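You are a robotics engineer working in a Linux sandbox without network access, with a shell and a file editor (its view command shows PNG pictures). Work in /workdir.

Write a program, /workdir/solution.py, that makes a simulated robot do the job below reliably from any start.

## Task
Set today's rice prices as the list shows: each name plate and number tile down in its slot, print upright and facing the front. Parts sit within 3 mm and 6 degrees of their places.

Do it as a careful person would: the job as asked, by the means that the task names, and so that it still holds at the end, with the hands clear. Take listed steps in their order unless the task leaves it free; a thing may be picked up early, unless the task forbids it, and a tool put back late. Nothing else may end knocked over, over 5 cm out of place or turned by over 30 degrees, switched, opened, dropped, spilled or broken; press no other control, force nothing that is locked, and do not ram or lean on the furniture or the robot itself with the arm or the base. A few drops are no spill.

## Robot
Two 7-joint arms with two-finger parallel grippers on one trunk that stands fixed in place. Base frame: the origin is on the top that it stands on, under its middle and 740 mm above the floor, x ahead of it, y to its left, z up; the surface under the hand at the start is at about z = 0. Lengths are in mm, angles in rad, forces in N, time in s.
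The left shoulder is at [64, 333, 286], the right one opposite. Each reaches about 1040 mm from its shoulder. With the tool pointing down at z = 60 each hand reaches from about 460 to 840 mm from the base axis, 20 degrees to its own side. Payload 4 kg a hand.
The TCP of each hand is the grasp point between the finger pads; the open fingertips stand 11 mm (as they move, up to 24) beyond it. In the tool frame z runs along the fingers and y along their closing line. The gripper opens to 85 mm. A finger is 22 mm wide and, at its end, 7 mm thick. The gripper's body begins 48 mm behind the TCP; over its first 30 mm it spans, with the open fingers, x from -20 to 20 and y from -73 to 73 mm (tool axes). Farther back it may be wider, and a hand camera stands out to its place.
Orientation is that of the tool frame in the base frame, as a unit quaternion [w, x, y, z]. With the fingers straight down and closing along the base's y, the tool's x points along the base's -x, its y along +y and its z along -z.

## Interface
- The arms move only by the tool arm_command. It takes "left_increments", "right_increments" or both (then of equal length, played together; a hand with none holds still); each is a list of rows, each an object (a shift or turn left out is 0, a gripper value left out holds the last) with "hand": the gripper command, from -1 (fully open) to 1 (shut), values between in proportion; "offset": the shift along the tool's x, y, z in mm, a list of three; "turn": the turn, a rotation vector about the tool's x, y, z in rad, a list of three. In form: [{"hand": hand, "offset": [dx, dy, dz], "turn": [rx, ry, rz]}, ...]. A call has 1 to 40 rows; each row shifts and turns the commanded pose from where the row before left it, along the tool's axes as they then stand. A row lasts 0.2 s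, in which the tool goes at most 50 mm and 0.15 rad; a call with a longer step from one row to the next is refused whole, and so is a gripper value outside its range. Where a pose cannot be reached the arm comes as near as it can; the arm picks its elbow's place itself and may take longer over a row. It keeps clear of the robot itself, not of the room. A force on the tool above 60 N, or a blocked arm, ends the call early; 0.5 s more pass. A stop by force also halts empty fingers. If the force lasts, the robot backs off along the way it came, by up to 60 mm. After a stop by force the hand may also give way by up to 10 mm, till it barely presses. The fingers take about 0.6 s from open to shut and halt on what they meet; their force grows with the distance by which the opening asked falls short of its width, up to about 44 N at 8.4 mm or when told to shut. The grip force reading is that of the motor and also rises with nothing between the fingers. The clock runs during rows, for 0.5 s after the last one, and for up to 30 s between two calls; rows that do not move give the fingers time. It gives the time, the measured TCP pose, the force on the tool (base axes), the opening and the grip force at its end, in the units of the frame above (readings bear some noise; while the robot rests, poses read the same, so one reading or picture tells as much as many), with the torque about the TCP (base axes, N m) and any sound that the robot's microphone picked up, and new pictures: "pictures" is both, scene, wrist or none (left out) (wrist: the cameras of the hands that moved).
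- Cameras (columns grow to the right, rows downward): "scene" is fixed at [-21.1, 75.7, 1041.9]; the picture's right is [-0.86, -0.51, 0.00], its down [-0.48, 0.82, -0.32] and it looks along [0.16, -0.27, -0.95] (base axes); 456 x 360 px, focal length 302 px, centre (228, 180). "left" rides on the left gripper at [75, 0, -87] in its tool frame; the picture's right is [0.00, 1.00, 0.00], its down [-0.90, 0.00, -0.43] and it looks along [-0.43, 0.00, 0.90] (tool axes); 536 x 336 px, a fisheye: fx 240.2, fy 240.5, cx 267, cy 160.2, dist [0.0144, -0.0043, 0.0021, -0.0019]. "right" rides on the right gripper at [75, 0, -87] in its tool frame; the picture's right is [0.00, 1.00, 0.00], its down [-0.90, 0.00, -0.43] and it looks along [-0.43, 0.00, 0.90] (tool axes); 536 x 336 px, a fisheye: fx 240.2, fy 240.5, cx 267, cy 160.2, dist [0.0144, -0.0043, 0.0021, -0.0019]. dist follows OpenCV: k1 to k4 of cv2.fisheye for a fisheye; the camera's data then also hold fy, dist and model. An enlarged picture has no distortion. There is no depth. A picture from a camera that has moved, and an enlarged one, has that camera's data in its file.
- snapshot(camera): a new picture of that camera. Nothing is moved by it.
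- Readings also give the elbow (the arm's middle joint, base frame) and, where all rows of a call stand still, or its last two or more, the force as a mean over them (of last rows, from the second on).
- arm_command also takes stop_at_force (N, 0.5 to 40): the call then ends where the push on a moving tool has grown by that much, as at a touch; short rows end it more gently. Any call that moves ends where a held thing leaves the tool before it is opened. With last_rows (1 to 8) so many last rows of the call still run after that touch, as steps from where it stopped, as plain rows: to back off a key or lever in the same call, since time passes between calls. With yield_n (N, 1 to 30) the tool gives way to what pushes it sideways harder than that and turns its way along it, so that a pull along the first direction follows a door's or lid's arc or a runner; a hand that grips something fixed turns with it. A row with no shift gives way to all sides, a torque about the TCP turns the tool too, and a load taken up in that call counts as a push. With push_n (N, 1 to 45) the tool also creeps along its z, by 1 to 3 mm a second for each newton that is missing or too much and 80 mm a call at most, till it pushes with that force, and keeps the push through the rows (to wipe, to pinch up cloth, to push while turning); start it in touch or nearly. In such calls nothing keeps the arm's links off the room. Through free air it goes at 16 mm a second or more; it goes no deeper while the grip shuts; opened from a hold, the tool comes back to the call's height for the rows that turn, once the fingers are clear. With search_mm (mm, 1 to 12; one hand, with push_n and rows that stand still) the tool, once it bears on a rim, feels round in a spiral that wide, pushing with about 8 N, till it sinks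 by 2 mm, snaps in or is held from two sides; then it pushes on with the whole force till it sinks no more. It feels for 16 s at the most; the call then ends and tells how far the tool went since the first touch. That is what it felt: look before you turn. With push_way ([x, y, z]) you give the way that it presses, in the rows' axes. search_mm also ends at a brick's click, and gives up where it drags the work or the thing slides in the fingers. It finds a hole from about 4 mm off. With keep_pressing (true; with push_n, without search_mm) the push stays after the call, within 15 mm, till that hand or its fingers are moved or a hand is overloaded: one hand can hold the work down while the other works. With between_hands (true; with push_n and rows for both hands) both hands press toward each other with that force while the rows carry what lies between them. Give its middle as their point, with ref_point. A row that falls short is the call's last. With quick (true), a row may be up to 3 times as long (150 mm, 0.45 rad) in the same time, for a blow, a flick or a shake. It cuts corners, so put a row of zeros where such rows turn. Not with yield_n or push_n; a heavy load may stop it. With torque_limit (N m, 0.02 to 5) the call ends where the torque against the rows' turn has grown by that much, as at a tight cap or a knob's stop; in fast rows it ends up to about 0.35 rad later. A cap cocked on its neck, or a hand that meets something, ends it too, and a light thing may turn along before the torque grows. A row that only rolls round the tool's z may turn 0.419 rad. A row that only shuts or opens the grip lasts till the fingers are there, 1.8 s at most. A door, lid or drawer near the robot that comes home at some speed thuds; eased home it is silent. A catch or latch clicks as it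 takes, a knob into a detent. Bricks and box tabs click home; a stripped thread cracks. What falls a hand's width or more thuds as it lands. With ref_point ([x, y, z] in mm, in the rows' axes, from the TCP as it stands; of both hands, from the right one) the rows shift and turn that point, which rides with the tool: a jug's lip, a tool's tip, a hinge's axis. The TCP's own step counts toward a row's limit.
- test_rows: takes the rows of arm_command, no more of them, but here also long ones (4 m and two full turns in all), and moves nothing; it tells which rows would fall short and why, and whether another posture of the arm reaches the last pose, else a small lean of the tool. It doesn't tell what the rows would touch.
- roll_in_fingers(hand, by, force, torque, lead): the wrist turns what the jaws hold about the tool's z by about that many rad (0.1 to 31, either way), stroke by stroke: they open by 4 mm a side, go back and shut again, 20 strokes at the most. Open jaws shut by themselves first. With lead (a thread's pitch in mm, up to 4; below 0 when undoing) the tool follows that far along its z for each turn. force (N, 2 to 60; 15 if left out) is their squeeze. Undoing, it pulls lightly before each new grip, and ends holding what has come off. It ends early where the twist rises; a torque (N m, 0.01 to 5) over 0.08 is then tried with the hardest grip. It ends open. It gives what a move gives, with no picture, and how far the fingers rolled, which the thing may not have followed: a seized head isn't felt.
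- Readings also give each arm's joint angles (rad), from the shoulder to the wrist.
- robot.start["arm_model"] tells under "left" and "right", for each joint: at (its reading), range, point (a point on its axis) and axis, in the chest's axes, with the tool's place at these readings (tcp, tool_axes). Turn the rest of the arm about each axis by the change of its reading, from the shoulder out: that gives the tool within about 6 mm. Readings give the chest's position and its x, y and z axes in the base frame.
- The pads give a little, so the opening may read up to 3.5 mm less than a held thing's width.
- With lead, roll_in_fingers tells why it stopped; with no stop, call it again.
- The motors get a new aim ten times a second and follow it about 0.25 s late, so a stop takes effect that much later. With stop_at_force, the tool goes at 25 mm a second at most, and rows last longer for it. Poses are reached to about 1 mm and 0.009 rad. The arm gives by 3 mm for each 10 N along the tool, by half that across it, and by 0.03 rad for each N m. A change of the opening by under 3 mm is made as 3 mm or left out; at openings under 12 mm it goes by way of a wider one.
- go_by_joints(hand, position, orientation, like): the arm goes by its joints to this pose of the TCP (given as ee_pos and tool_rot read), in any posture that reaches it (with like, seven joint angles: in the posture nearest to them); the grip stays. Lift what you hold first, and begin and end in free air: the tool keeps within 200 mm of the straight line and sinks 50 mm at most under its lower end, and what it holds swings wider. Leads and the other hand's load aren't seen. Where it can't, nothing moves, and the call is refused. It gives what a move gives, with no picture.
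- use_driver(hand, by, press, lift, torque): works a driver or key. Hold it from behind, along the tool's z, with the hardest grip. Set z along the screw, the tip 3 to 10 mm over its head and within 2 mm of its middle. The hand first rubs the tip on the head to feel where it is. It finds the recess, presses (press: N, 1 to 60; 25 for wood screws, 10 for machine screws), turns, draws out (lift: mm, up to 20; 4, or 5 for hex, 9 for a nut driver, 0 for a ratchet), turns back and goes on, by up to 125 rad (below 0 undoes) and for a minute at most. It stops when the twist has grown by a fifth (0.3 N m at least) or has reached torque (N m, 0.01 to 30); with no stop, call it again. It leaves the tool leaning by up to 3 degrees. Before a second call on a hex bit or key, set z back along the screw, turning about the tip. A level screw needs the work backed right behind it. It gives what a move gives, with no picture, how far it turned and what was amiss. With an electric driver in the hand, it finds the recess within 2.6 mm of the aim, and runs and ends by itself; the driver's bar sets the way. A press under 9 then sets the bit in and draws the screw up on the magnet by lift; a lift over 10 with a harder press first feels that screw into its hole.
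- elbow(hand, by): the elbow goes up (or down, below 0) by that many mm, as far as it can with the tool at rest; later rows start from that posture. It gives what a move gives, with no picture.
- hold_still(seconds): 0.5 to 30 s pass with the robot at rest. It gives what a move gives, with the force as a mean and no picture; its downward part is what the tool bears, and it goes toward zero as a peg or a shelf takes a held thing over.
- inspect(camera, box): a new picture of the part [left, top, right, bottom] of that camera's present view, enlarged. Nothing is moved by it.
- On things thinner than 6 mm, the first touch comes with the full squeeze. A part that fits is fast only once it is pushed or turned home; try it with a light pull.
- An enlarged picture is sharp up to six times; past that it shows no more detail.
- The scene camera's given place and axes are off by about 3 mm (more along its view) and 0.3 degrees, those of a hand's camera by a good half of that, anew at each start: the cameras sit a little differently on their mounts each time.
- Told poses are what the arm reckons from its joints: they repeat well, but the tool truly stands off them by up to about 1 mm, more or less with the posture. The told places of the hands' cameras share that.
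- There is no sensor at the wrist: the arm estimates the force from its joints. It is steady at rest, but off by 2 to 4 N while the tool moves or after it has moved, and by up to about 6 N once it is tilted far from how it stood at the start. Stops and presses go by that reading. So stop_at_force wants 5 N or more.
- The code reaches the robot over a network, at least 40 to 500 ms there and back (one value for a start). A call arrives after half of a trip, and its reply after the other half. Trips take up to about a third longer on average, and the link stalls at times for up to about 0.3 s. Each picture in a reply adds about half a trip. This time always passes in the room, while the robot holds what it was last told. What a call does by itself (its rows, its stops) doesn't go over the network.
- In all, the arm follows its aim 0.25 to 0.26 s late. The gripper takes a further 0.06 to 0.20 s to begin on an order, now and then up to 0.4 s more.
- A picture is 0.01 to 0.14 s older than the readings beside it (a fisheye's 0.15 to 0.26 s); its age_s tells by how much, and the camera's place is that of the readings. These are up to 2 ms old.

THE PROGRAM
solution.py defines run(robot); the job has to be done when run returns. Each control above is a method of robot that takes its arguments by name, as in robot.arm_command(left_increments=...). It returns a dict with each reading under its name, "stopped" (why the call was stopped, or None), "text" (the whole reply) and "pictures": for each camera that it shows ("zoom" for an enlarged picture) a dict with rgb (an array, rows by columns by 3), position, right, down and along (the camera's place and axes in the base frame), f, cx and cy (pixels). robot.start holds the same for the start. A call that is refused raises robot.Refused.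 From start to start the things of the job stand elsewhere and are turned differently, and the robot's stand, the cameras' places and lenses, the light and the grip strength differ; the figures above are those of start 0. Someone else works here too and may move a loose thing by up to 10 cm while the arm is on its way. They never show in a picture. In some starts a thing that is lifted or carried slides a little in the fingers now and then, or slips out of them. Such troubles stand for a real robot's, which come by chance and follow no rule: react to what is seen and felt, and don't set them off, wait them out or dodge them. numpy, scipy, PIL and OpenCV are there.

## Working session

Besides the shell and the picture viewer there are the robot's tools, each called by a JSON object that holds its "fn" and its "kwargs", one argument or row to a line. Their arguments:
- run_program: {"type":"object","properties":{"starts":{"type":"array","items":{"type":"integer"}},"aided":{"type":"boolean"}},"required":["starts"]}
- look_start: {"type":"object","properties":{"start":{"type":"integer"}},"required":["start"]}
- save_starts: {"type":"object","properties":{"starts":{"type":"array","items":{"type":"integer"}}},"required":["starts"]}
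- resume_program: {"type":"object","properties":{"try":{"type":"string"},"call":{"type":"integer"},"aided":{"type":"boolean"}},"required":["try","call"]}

Start 0 reads:
clock: 0.0
left_ee_pos: [368.9, -74.0, 357.1]
left_tool_rot: [0.0, 0.0, 1.0, -0.001]
left_ft_force: [0.0, 0.0, 0.0]
left_wrist_torque: [0.0, 0.0, 0.0]
left_gripper_width: 85.1
left_grasp_force: 0.0
left_joint angles: [0.915, 0.478, -0.002, 1.07, 0.0, 1.592, 2.225]
left_elbow: [183.0, 180.2, 659.0]
right_ee_pos: [428.8, -457.7, 328.2]
right_tool_rot: [0.001, -0.001, 1.0, -0.001]
right_ft_force: [0.0, 0.0, 0.0]
right_wrist_torque: [0.0, 0.0, 0.0]
right_gripper_width: 85.1
right_grasp_force: 0.1
right_joint angles: [0.501, 0.293, 1.119, 1.597, -0.267, 1.417, -2.498]
right_elbow: [175.9, -276.9, 687.1]
chest position: [-0.1, 0.0, 285.7]
chest axes: [[1.0, 0.0, 0.0], [0.0, 1.0, 0.0], [0.0, 0.0, 1.0]]
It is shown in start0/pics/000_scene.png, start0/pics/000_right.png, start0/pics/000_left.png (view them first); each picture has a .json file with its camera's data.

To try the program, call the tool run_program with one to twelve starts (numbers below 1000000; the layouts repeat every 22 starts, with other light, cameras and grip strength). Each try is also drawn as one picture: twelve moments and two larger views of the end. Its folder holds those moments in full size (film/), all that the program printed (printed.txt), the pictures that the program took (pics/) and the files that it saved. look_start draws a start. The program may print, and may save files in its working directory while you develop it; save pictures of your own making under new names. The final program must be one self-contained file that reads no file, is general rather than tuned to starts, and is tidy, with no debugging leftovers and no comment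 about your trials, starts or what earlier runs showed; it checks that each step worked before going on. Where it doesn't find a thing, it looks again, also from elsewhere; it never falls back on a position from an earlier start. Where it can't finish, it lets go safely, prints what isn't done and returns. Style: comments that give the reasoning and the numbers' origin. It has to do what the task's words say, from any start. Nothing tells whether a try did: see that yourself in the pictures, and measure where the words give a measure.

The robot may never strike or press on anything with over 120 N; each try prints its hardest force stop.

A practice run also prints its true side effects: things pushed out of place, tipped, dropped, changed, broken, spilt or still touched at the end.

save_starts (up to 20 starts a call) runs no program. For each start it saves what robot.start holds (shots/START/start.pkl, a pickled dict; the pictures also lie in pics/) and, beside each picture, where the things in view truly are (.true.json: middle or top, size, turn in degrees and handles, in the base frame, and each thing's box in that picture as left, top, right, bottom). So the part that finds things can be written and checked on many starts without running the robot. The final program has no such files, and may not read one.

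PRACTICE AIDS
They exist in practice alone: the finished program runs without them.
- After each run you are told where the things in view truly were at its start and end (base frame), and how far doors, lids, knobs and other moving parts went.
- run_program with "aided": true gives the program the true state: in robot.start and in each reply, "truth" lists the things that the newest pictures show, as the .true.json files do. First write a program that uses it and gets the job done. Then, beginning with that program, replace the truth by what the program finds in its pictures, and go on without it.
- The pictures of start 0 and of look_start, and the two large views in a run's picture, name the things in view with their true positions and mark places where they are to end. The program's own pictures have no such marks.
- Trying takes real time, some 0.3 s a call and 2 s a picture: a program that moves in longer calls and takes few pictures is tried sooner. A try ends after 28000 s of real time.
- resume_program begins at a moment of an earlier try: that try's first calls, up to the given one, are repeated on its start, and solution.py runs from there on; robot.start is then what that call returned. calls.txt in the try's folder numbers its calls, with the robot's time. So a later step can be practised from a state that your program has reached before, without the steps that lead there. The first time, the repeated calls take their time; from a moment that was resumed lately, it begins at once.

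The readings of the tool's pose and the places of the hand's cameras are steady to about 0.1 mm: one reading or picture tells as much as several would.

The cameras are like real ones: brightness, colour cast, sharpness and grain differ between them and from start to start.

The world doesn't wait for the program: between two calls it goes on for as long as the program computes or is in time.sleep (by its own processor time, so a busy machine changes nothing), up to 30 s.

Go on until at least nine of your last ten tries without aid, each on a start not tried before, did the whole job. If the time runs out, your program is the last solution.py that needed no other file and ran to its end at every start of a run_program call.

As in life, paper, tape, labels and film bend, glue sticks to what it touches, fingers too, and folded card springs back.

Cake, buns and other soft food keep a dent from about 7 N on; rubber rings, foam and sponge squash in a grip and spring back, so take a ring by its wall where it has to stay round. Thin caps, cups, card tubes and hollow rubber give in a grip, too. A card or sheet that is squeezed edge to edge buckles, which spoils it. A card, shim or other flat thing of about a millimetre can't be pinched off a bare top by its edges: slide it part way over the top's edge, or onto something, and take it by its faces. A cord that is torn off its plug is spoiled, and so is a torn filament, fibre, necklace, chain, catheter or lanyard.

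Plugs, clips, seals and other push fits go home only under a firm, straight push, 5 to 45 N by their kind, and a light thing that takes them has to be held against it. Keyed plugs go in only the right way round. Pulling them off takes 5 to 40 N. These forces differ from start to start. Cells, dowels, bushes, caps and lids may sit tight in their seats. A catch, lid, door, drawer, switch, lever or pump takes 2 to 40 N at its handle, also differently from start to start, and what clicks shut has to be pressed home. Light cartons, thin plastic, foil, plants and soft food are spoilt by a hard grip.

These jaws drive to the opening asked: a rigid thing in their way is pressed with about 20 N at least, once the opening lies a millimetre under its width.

```bash
cd /workdir; ls -laR . | head -50; cat start0/pics/*.json
```

```text
.:
total 16
drwxr-xr-x  4 agent agent 4096 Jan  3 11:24 .
drwxr-xr-x 22 root  root  4096 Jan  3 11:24 ..
drwxr-xr-x  2 agent agent 4096 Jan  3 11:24 pics
drwxr-xr-x  3 agent agent 4096 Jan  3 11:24 start0

./pics:
total 8
drwxr-xr-x 2 agent agent 4096 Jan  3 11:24 .
drwxr-xr-x 4 agent agent 4096 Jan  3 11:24 ..

./start0:
total 12
drwxr-xr-x 3 agent agent 4096 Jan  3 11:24 .
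drwxr-xr-x 4 agent agent 4096 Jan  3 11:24 ..
drwxr-xr-x 2 agent agent 4096 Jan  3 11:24 pics

./start0/pics:
total 948
drwxr-xr-x 2 agent agent   4096 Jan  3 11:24 .
drwxr-xr-x 3 agent agent   4096 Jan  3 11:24 ..
-rw-r--r-- 1 agent agent    270 Jan  1  1970 000_left.json
-rw-r--r-- 1 agent agent 307789 Jan  1  1970 000_left.png
-rw-r--r-- 1 agent agent    271 Jan  1  1970 000_right.json
-rw-r--r-- 1 agent agent 314292 Jan  1  1970 000_right.png
-rw-r--r-- 1 agent agent    195 Jan  1  1970 000_scene.json
-rw-r--r-- 1 agent agent 321163 Jan  1  1970 000_scene.png
{"position": [294.5, -73.9, 445.4], "right": [-0.0012, 1.0, -0.0027], "down": [0.9022, 0.0022, 0.4315], "along": [0.4315, -0.002, -0.9022], "f": 240.2, "cx": 267.0, "cy": 160.2, "fy": 240.5, "dist": [0.0144, -0.0043, 0.0021, -0.0019], "model": "fisheye", "age_s": 0.254}{"position": [353.7, -458.2, 414.6], "right": [-0.0026, 1.0, -0.002], "down": [0.9016, 0.0032, 0.4328], "along": [0.4328, -0.0007, -0.9016], "f": 240.2, "cx": 267.0, "cy": 160.2, "fy": 240.5, "dist": [0.0144, -0.0043, 0.0021, -0.0019], "model": "fisheye", "age_s": 0.206}{"position": [-21.1, 75.7, 1041.9], "right": [-0.8618, -0.5072, 0.0], "down": [-0.481, 0.8173, -0.3172], "along": [0.1609, -0.2734, -0.9483], "f": 302.3, "cx": 228.0, "cy": 180.0, "age_s": 0.066}
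```

View /workdir/start0/pics/000_scene.png

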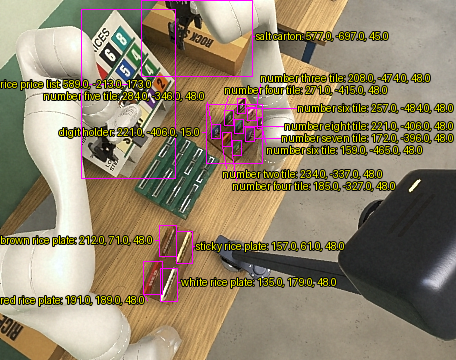

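View /workdir/start0/pics/000_right.png

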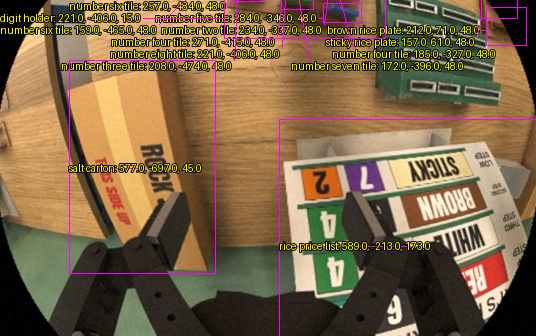

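View /workdir/start0/pics/000_left.png

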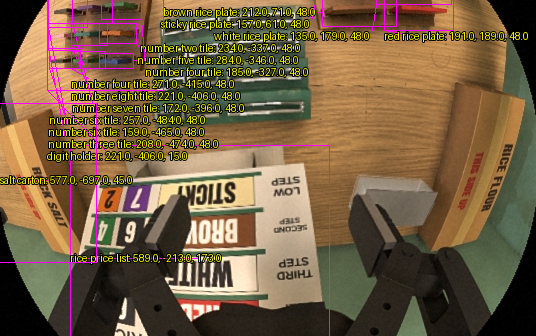

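{"fn": "save_starts", "kwargs": {
  "starts": [0,1,2,3,4,5,6,7,8,9,10,11,12,13,14,15,16,17,18,19]
}}

```text
shots/0: start.pkl, pics/000_scene.true.json, pics/000_right.true.json, pics/000_left.true.json
shots/1: start.pkl, pics/000_scene.true.json, pics/000_right.true.json, pics/000_left.true.json
shots/2: start.pkl, pics/000_scene.true.json, pics/000_right.true.json, pics/000_left.true.json
shots/3: start.pkl, pics/000_scene.true.json, pics/000_right.true.json, pics/000_left.true.json
shots/4: start.pkl, pics/000_scene.true.json, pics/000_right.true.json, pics/000_left.true.json
shots/5: start.pkl, pics/000_scene.true.json, pics/000_right.true.json, pics/000_left.true.json
shots/6: start.pkl, pics/000_scene.true.json, pics/000_right.true.json, pics/000_left.true.json
shots/7: start.pkl, pics/000_scene.true.json, pics/000_right.true.json, pics/000_left.true.json
shots/8: start.pkl, pics/000_scene.true.json, pics/000_right.true.json, pics/000_left.true.json
shots/9: start.pkl, pics/000_scene.true.json, pics/000_right.true.json, pics/000_left.true.json
shots/10: start.pkl, pics/000_scene.true.json, pics/000_right.true.json, pics/000_left.true.json
shots/11: start.pkl, pics/000_scene.true.json, pics/000_right.true.json, pics/000_left.true.json
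shots/12: start.pkl, pics/000_scene.true.json, pics/000_right.true.json, pics/000_left.true.json
shots/13: start.pkl, pics/000_scene.true.json, pics/000_right.true.json, pics/000_left.true.json
shots/14: start.pkl, pics/000_scene.true.json, pics/000_right.true.json, pics/000_left.true.json
shots/15: start.pkl, pics/000_scene.true.json, pics/000_right.true.json, pics/000_left.true.json
shots/16: start.pkl, pics/000_scene.true.json, pics/000_right.true.json, pics/000_left.true.json
shots/17: start.pkl, pics/000_scene.true.json, pics/000_right.true.json, pics/000_left.true.json
shots/18: start.pkl, pics/000_scene.true.json, pics/000_right.true.json, pics/000_left.true.json
shots/19: start.pkl, pics/000_scene.true.json, pics/000_right.true.json, pics/000_left.true.json
```

{"fn": "look_start", "kwargs": {
  "start": 1
}}

```text
clock: 0.0
left_ee_pos: [538.6, -71.0, 309.3]
left_tool_rot: [0.0, 0.0, 1.0, 0.0]
left_ft_force: [0.0, 0.0, 0.0]
left_wrist_torque: [0.0, 0.0, 0.0]
left_gripper_width: 85.1
left_grasp_force: 0.1
left_joint angles: [0.71, 0.843, 0.059, 0.557, -0.044, 1.744, 2.463]
left_elbow: [301.9, 129.2, 565.1]
right_ee_pos: [411.3, -563.1, 384.4]
right_tool_rot: [-0.001, 0.001, 1.0, 0.0]
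right_ft_force: [0.0, 0.0, 0.0]
right_wrist_torque: [0.0, 0.0, 0.0]
right_gripper_width: 85.1
right_grasp_force: 0.0
right_joint angles: [-0.122, 0.283, 0.66, 1.326, -0.171, 1.59, -2.384]
right_elbow: [179.0, -351.3, 688.8]
chest position: [0.2, 0.2, 285.8]
chest axes: [[1.0, -0.0004, 0.0], [0.0004, 1.0, 0.0], [0.0, 0.0, 1.0]]
pictures: runs/002_start1/pics/000_scene.png, runs/002_start1/pics/000_right.png, runs/002_start1/pics/000_left.png
```

```bash
cd /workdir; ls -R shots/0 runs; cat shots/0/pics/000_scene.true.json; echo; python3 -c "
import pickle
s=pickle.load(open('shots/0/start.pkl','rb'))
for k,v in s.items():
    if k=='pictures':
        for c,p in v.items(): print(c,{kk:(vv if kk!='rgb' else vv.shape) for kk,vv in p.items()})
    else: print(k,':',v)
"; nproc; free -g; python3 -V; pip list 2>/dev/null; fc-list | head -30
```

```text
runs:
002_start1

runs/002_start1:
pics

runs/002_start1/pics:
000_left.json
000_left.png
000_right.json
000_right.png
000_scene.json
000_scene.png

shots/0:
pics
start.pkl

shots/0/pics:
000_left.json
000_left.png
000_left.true.json
000_right.json
000_right.png
000_right.true.json
000_scene.json
000_scene.png
000_scene.true.json
{"time_s": 0.0, "things": [{"name": "red rice plate", "centre": [191.0, 189.0, 48.0], "size": [100.0, 7.0, 56.0], "yaw": -80.0, "tilt": 0, "foot_top_z": [20.0, 76.0], "box": [143, 261, 162, 294]}, {"name": "white rice plate", "centre": [135.0, 179.0, 48.0], "size": [100.0, 7.0, 56.0], "yaw": -80.0, "tilt": 0, "foot_top_z": [20.0, 76.0], "box": [160, 268, 177, 301]}, {"name": "brown rice plate", "centre": [212.0, 71.0, 48.0], "size": [100.0, 7.0, 56.0], "yaw": -80.0, "tilt": 0, "foot_top_z": [20.0, 76.0], "box": [159, 225, 176, 256]}, {"name": "sticky rice plate", "centre": [157.0, 61.0, 48.0], "size":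 [100.0, 7.0, 56.0], "yaw": -80.0, "tilt": 0, "foot_top_z": [20.0, 76.0], "box": [176, 231, 192, 263]}, {"name": "number five tile", "centre": [284.0, -346.0, 48.0], "size": [40.0, 7.0, 56.0], "yaw": -101.0, "tilt": 0, "foot_top_z": [20.0, 76.0], "box": [211, 124, 220, 138]}, {"name": "number two tile", "centre": [234.0, -337.0, 48.0], "size": [40.0, 7.0, 56.0], "yaw": -101.0, "tilt": 0, "foot_top_z": [20.0, 76.0], "box": [222, 132, 231, 146]}, {"name": "number four tile", "centre": [185.0, -327.0, 48.0], "size": [40.0, 7.0, 56.0], "yaw": -101.0, "tilt": 0, "foot_top_z": [20.0, 76.0], "box": [232, 140, 241, 155]}, {"name": "number four tile", "centre": [271.0, -415.0, 48.0], "size": [40.0, 7.0, 56.0], "yaw": -101.0, "tilt": 0, "foot_top_z": [20.0, 76.0], "box": [224, 110, 233, 125]}, {"name": "number eight tile", "centre": [221.0, -406.0, 48.0], "size": [40.0, 7.0, 56.0], "yaw": -101.0, "tilt": 0, "foot_top_z": [20.0, 76.0], "box": [234, 119, 243, 133]}, {"name": "number seven tile", "centre": [172.0, -396.0, 48.0], "size": [40.0, 7.0, 56.0], "yaw": -101.0, "tilt": 0, "foot_top_z": [20.0, 76.0], "box": [245, 127, 254, 141]}, {"name": "number six tile", "centre": [257.0, -484.0, 48.0], "size": [40.0, 7.0, 56.0], "yaw": -101.0, "tilt": 0, "foot_top_z": [20.0, 76.0], "box": [237, 98, 245, 113]}, {"name": "number six tile", "centre": [159.0, -465.0, 48.0], "size": [40.0, 7.0, 56.0], "yaw": -101.0, "tilt": 0, "foot_top_z": [20.0, 76.0], "box": [257, 117, 262, 128]}, {"name": "rice price list", "centre": [589.0, -213.0, 173.0], "size": [420.0, 200.0, 345.0], "yaw": -84.0, "tilt": 0, "foot_top_z": [0.0, 345.0], "box": [81, 9, 175, 178]}, {"name": "number three tile", "centre": [208.0, -474.0, 48.0], "size": [40.0, 7.0, 56.0], "yaw": -101.0, "tilt": 0, "foot_top_z": [20.0, 76.0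], "box": [247, 107, 256, 120]}, {"name": "digit holder", "centre": [221.0, -406.0, 15.0], "size": [210.0, 144.0, 30.0], "yaw": -101.0, "tilt": 0, "foot_top_z": [0.0, 30.0], "box": [206, 104, 262, 163]}, {"name": "salt carton", "centre": [577.0, -697.0, 45.0], "size": [190.0, 420.0, 90.0], "yaw": -86.0, "tilt": 0, "foot_top_z": [0.0, 90.0], "box": [141, 0, 252, 76]}]}
stopped : None
text : clock: 0.0
left_ee_pos: [368.9, -74.0, 357.1]
left_tool_rot: [0.0, 0.0, 1.0, -0.001]
left_ft_force: [0.0, 0.0, 0.0]
left_wrist_torque: [0.0, 0.0, 0.0]
left_gripper_width: 85.1
left_grasp_force: 0.0
left_joint angles: [0.915, 0.478, -0.002, 1.07, 0.0, 1.592, 2.225]
left_elbow: [183.0, 180.2, 659.0]
right_ee_pos: [428.8, -457.7, 328.2]
right_tool_rot: [0.001, -0.001, 1.0, -0.001]
right_ft_force: [0.0, 0.0, 0.0]
right_wrist_torque: [0.0, 0.0, 0.0]
right_gripper_width: 85.1
right_grasp_force: 0.1
right_joint angles: [0.501, 0.293, 1.119, 1.597, -0.267, 1.417, -2.498]
right_elbow: [175.9, -276.9, 687.1]
chest position: [-0.1, 0.0, 285.7]
chest axes: [[1.0, 0.0, 0.0], [0.0, 1.0, 0.0], [0.0, 0.0, 1.0]]
clock : 0.0
left_ee_pos : [368.9, -74.0, 357.1]
left_tool_rot : [0.0, 0.0, 1.0, -0.001]
left_ft_force : [0.0, 0.0, 0.0]
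left_wrist_torque : [0.0, 0.0, 0.0]
left_gripper_width : 85.1
left_grasp_force : 0.0
left_joint angles : [0.915, 0.478, -0.002, 1.07, 0.0, 1.592, 2.225]
left_elbow : [183.0, 180.2, 659.0]
right_ee_pos : [428.8, -457.7, 328.2]
right_tool_rot : [0.001, -0.001, 1.0, -0.001]
right_ft_force : [0.0, 0.0, 0.0]
right_wrist_torque : [0.0, 0.0, 0.0]
right_gripper_width : 85.1
right_grasp_force : 0.1
right_joint angles : [0.501, 0.293, 1.119, 1.597, -0.267, 1.417, -2.498]
right_elbow : [175.9, -276.9, 687.1]
chest position : [-0.1, 0.0, 285.7]
chest axes : [[1.0, 0.0, 0.0], [0.0, 1.0, 0.0], [0.0, 0.0, 1.0]]
scene {'position': array([ -21.1,   75.7, 1041.9]), 'right': array([-0.8618, -0.5072,  0.    ]), 'down': array([-0.481 ,  0.8173, -0.3172]), 'along': array([ 0.1609, -0.2734, -0.9483]), 'f': 302.3, 'cx': 228.0, 'cy': 180.0, 'age_s': 0.066, 'rgb': (360, 456, 3)}
right {'position': array([ 353.7, -458.2,  414.6]), 'right': array([-0.0026,  1.    , -0.002 ]), 'down': array([0.9016, 0.0032, 0.4328]), 'along': array([ 4.328e-01, -7.000e-04, -9.016e-01]), 'f': 240.2, 'cx': 267.0, 'cy': 160.2, 'fy': 240.5, 'dist': array([ 0.0144, -0.0043,  0.0021, -0.0019]), 'model': 'fisheye', 'age_s': 0.206, 'rgb': (336, 536, 3)}
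left {'position': array([294.5, -73.9, 445.4]), 'right': array([-0.0012,  1.    , -0.0027]), 'down': array([0.9022, 0.0022, 0.4315]), 'along': array([ 0.4315, -0.002 , -0.9022]), 'f': 240.2, 'cx': 267.0, 'cy': 160.2, 'fy': 240.5, 'dist': array([ 0.0144, -0.0043,  0.0021, -0.0019]), 'model': 'fisheye', 'age_s': 0.254, 'rgb': (336, 536, 3)}
arm_model : {'left': {'at': [0.91438, 0.47857, -0.00122, 1.06919, 0.0, 1.59191, 2.22564], 'range': [[-3.05433, 3.05433], [-2.19911, 2.19911], [-3.05433, 3.05433], [0.03491, 2.53073], [-3.05433, 3.05433], [-2.04204, 2.04204], [-3.05433, 3.05433]], 'point': [[60.0, 330.0, -128.3], [64.3, 333.3, 0.0], [128.4, 260.4, 186.8], [182.5, 179.8, 373.5], [304.4, 10.7, 378.3], [368.8, -73.4, 380.8], [368.8, -73.8, 213.3]], 'axis': [[0.0, 0.0, -1.0], [0.7922, 0.6103, 0.0], [0.281, -0.3648, 0.8877], [0.7928, 0.6094, -0.0006], [0.6093, -0.7926, 0.023], [0.7928, 0.6094, -0.0005], [0.0008, -0.0018, -1.0]], 'slides': [False, False, False, False, False, False, False], 'tcp': [368.9, -74.0, 71.3], 'tool_axes': [[-1.0, -0.0006, -0.0008], [-0.0006, 1.0, -0.0018], [0.0008, -0.0018, -1.0]]}, 'right': {'at': [0.50126, 0.29287, 1.11945, 1.59733, -0.26634, 1.41651, -2.49757], 'range': [[-3.05433, 3.05433], [-2.19911, 2.19911], [-3.05433, 3.05433], [0.03491, 2.53073], [-3.05433, 3.05433], [-2.04204, 2.04204], [-3.05433, 3.05433]], 'point': [[60.0, -330.0, -128.3], [62.6, -334.7, 0.0], [118.9, -311.1, 201.5], [175.6, -276.9, 401.2], [344.1, -395.2, 368.0], [428.1, -457.7, 352.0], [428.5, -457.7, 184.6]], 'axis': [[0.0, 0.0, 1.0], [-0.4806, 0.8769, 0.0], [-0.2531, -0.1387, -0.9574], [0.5459, 0.7966, -0.2597], [-0.7917, 0.5919, 0.1513], [0.5989, 0.8008, 0.0005], [-0.0022, 0.001, 1.0]], 'slides': [False, False, False, False, False, False, False], 'tcp': [428.9, -457.9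, 42.5], 'tool_axes': [[-1.0, -0.0019, -0.0022], [-0.0019, 1.0, -0.001], [0.0022, -0.001, -1.0]]}}
2
               total        used        free      shared  buff/cache   available
Mem:               3           0           3           0           0           3
Swap:              0           0           0
Python 3.13.15bash: fc-list: command not found
```

View /workdir/runs/002_start1/pics/000_scene.png

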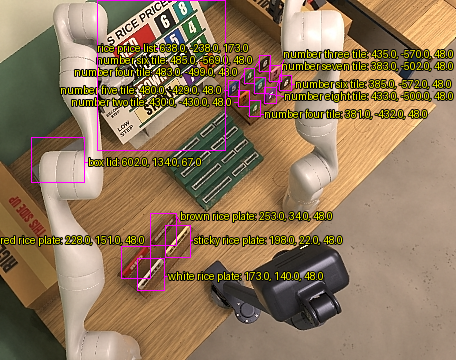

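```bash
cd /workdir; mkdir -p view; cat > mont.py <<'E'
import pickle, numpy as np, cv2, json
for cam in ['scene','left','right']:
  for g in range(0,20,6):
    ims=[]
    for s in range(g,min(g+6,20)):
        st=pickle.load(open(f'shots/{s}/start.pkl','rb'))
        im=st['pictures'][cam]['rgb'].copy()
        im=cv2.resize(im,None,fx=1.4,fy=1.4,interpolation=cv2.INTER_CUBIC)
        cv2.putText(im,str(s),(5,25),0,0.9,(255,255,0),2)
        ims.append(im)
    while len(ims)<6: ims.append(ims[0]*0)
    h=min(i.shape[0] for i in ims); w=min(i.shape[1] for i in ims)
    ims=[i[:h,:w] for i in ims]
    cv2.imwrite(f'view/m_{cam}_{g}.png',np.vstack([np.hstack(ims[:3]),np.hstack(ims[3:])])[...,::-1])
for s in range(20):
    T={}
    for cam in ['scene','left','right']:
        for t in json.load(open(f'shots/{s}/pics/000_{cam}.true.json'))['things']:
            T[(t['name'],tuple(t['centre']))]=t
    st=pickle.load(open(f'shots/{s}/start.pkl','rb'))
    print('---',s,st['left_ee_pos'],st['right_ee_pos'],st['chest position'],st['pictures']['scene']['position'],st['pictures']['scene']['along'],st['pictures']['scene']['f'],st['pictures']['left']['f'],st['pictures']['scene']['rgb'].shape)
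    print('   ', '; '.join(f"{t['name'].replace('number ','').replace(' tile','').replace(' rice plate','')} {[int(c) for c in t['centre'][:2]]} {int(t['yaw'])}"+(f" {t['size']}" if 'tile' not in t['name'] and 'rice plate' not in t['name'] and s<4 else '') for t in sorted(T.values(),key=lambda t:t['name'])))
E
python3 mont.py
```

```text
--- 0 [368.9, -74.0, 357.1] [428.8, -457.7, 328.2] [-0.1, 0.0, 285.7] [ -21.1   75.7 1041.9] [ 0.1609 -0.2734 -0.9483] 302.3 240.2 (360, 456, 3)
    brown [212, 71] -80; digit holder [221, -406] -101 [210.0, 144.0, 30.0]; eight [221, -406] -101; five [284, -346] -101; four [185, -327] -101; four [271, -415] -101; seven [172, -396] -101; six [257, -484] -101; six [159, -465] -101; three [208, -474] -101; two [234, -337] -101; red [191, 189] -80; rice price list [589, -213] -84 [420.0, 200.0, 345.0]; salt carton [577, -697] -86 [190.0, 420.0, 90.0]; sticky [157, 61] -80; white [135, 179] -80
--- 1 [538.6, -71.0, 309.3] [411.3, -563.1, 384.4] [0.2, 0.2, 285.8] [-131.9  107.6 1399.3] [ 0.2641 -0.2211 -0.9388] 473.9 240.2 (360, 456, 3)Traceback (most recent call last):
  File "/workdir/mont.py", line 22, in <module>
    print('   ', '; '.join(f"{t['name'].replace('number ','').replace(' tile','').replace(' rice plate','')} {[int(c) for c in t['centre'][:2]]} {int(t['yaw'])}"+(f" {t['size']}" if 'tile' not in t['name'] and 'rice plate' not in t['name'] and s<4 else '') for t in sorted(T.values(),key=lambda t:t['name'])))
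                 ~~~~~~~~~^^^^^^^^^^^^^^^^^^^^^^^^^^^^^^^^^^^^^^^^^^^^^^^^^^^^^^^^^^^^^^^^^^^^^^^^^^^^^^^^^^^^^^^^^^^^^^^^^^^^^^^^^^^^^^^^^^^^^^^^^^^^^^^^^^^^^^^^^^^^^^^^^^^^^^^^^^^^^^^^^^^^^^^^^^^^^^^^^^^^^^^^^^^^^^^^^^^^^^^^^^^^^^^^^^^^^^^^^^^^^^^^^^^^^^^^^^^^^^^^^^^^^^^^^^^^^^^^^^^^^^^^^^^^^^^^^^^^^^^^^^
  File "/workdir/mont.py", line 22, in <genexpr>
    print('   ', '; '.join(f"{t['name'].replace('number ','').replace(' tile','').replace(' rice plate','')} {[int(c) for c in t['centre'][:2]]} {int(t['yaw'])}"+(f" {t['size']}" if 'tile' not in t['name'] and 'rice plate' not in t['name'] and s<4 else '') for t in sorted(T.values(),key=lambda t:t['name'])))
                                                                                                                                                      ~^^^^^^^
KeyError: 'yaw'
```

View /workdir/view/m_scene_0.png

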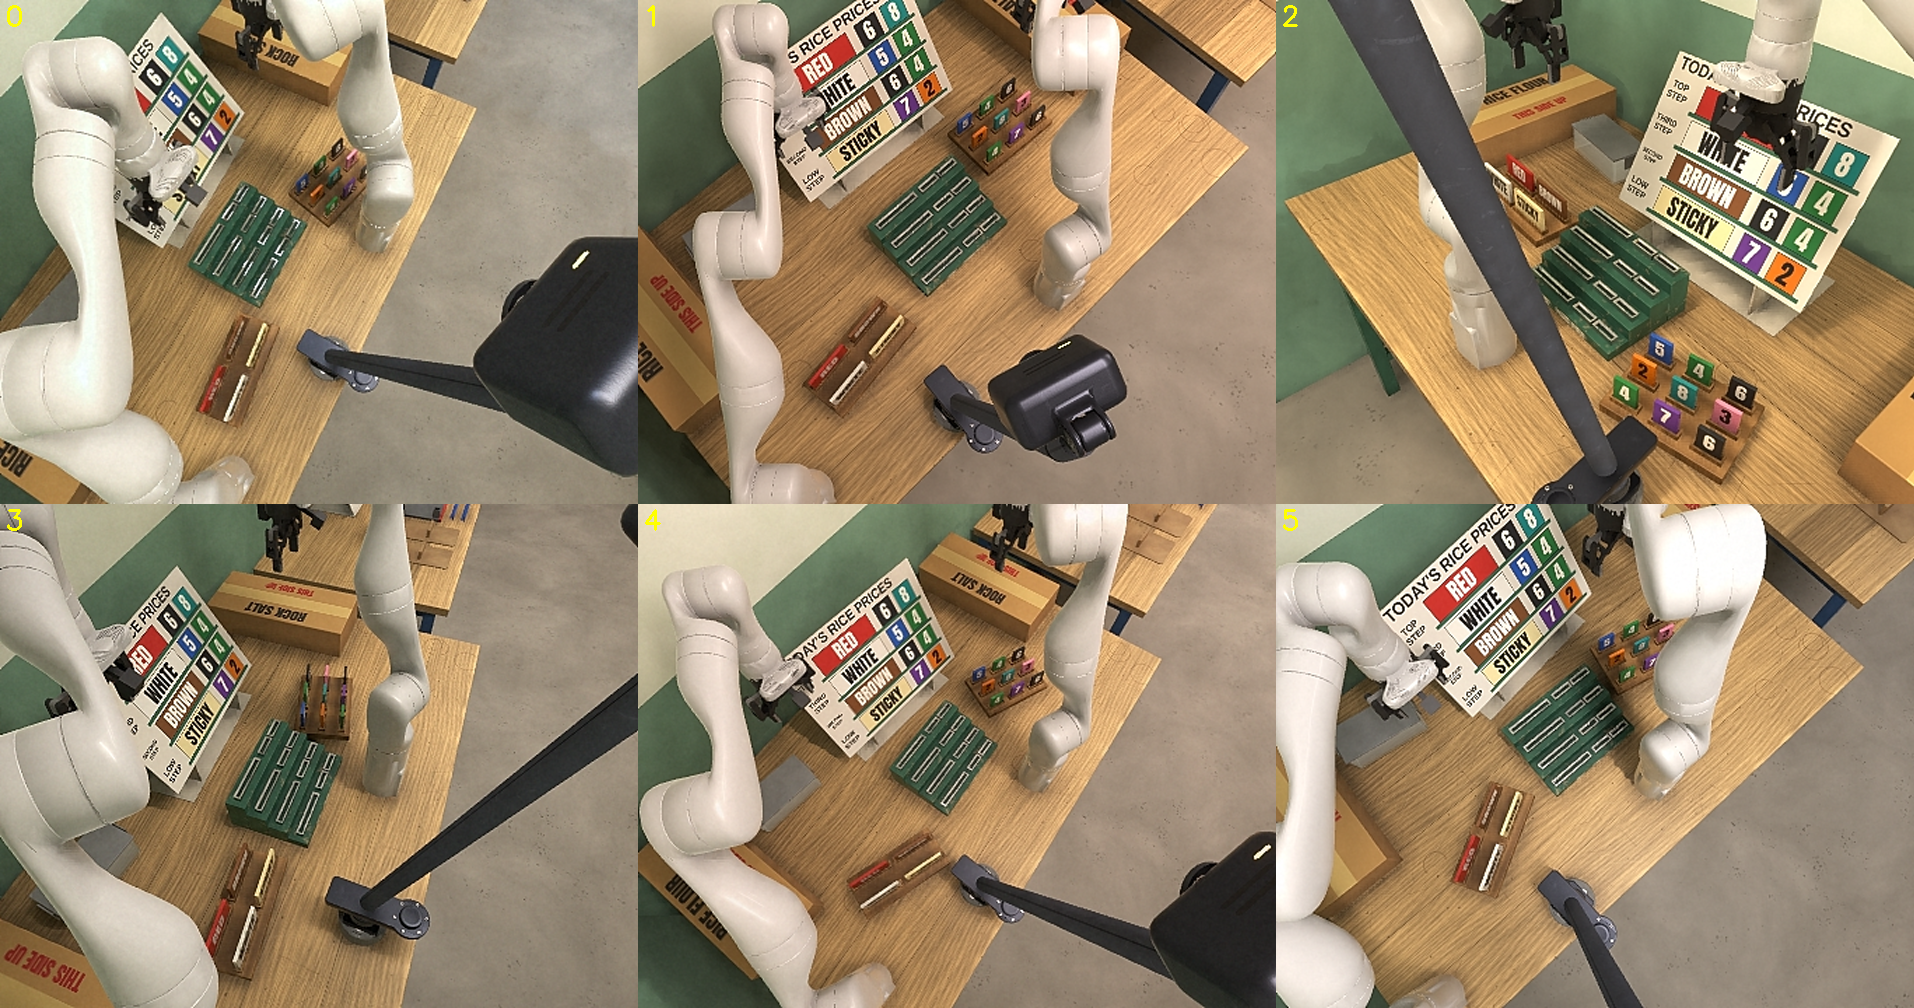

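```bash
cd /workdir; sed -i "s/{int(t\['yaw'\])}/{t.get('yaw')}/" mont.py; python3 mont.py
```

```text
--- 0 [368.9, -74.0, 357.1] [428.8, -457.7, 328.2] [-0.1, 0.0, 285.7] [ -21.1   75.7 1041.9] [ 0.1609 -0.2734 -0.9483] 302.3 240.2 (360, 456, 3)
    brown [212, 71] -80.0; digit holder [221, -406] -101.0 [210.0, 144.0, 30.0]; eight [221, -406] -101.0; five [284, -346] -101.0; four [185, -327] -101.0; four [271, -415] -101.0; seven [172, -396] -101.0; six [257, -484] -101.0; six [159, -465] -101.0; three [208, -474] -101.0; two [234, -337] -101.0; red [191, 189] -80.0; rice price list [589, -213] -84.0 [420.0, 200.0, 345.0]; salt carton [577, -697] -86.0 [190.0, 420.0, 90.0]; sticky [157, 61] -80.0; white [135, 179] -80.0
--- 1 [538.6, -71.0, 309.3] [411.3, -563.1, 384.4] [0.2, 0.2, 285.8] [-131.9  107.6 1399.3] [ 0.2641 -0.2211 -0.9388] 473.9 240.2 (360, 456, 3)Traceback (most recent call last):
  File "/workdir/mont.py", line 22, in <module>
    print('   ', '; '.join(f"{t['name'].replace('number ','').replace(' tile','').replace(' rice plate','')} {[int(c) for c in t['centre'][:2]]} {t.get('yaw')}"+(f" {t['size']}" if 'tile' not in t['name'] and 'rice plate' not in t['name'] and s<4 else '') for t in sorted(T.values(),key=lambda t:t['name'])))
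                 ~~~~~~~~~^^^^^^^^^^^^^^^^^^^^^^^^^^^^^^^^^^^^^^^^^^^^^^^^^^^^^^^^^^^^^^^^^^^^^^^^^^^^^^^^^^^^^^^^^^^^^^^^^^^^^^^^^^^^^^^^^^^^^^^^^^^^^^^^^^^^^^^^^^^^^^^^^^^^^^^^^^^^^^^^^^^^^^^^^^^^^^^^^^^^^^^^^^^^^^^^^^^^^^^^^^^^^^^^^^^^^^^^^^^^^^^^^^^^^^^^^^^^^^^^^^^^^^^^^^^^^^^^^^^^^^^^^^^^^^^^^^^^^^^^^
  File "/workdir/mont.py", line 22, in <genexpr>
    print('   ', '; '.join(f"{t['name'].replace('number ','').replace(' tile','').replace(' rice plate','')} {[int(c) for c in t['centre'][:2]]} {t.get('yaw')}"+(f" {t['size']}" if 'tile' not in t['name'] and 'rice plate' not in t['name'] and s<4 else '') for t in sorted(T.values(),key=lambda t:t['name'])))
                                                                                                                                                                      ~^^^^^^^^
KeyError: 'size'
```

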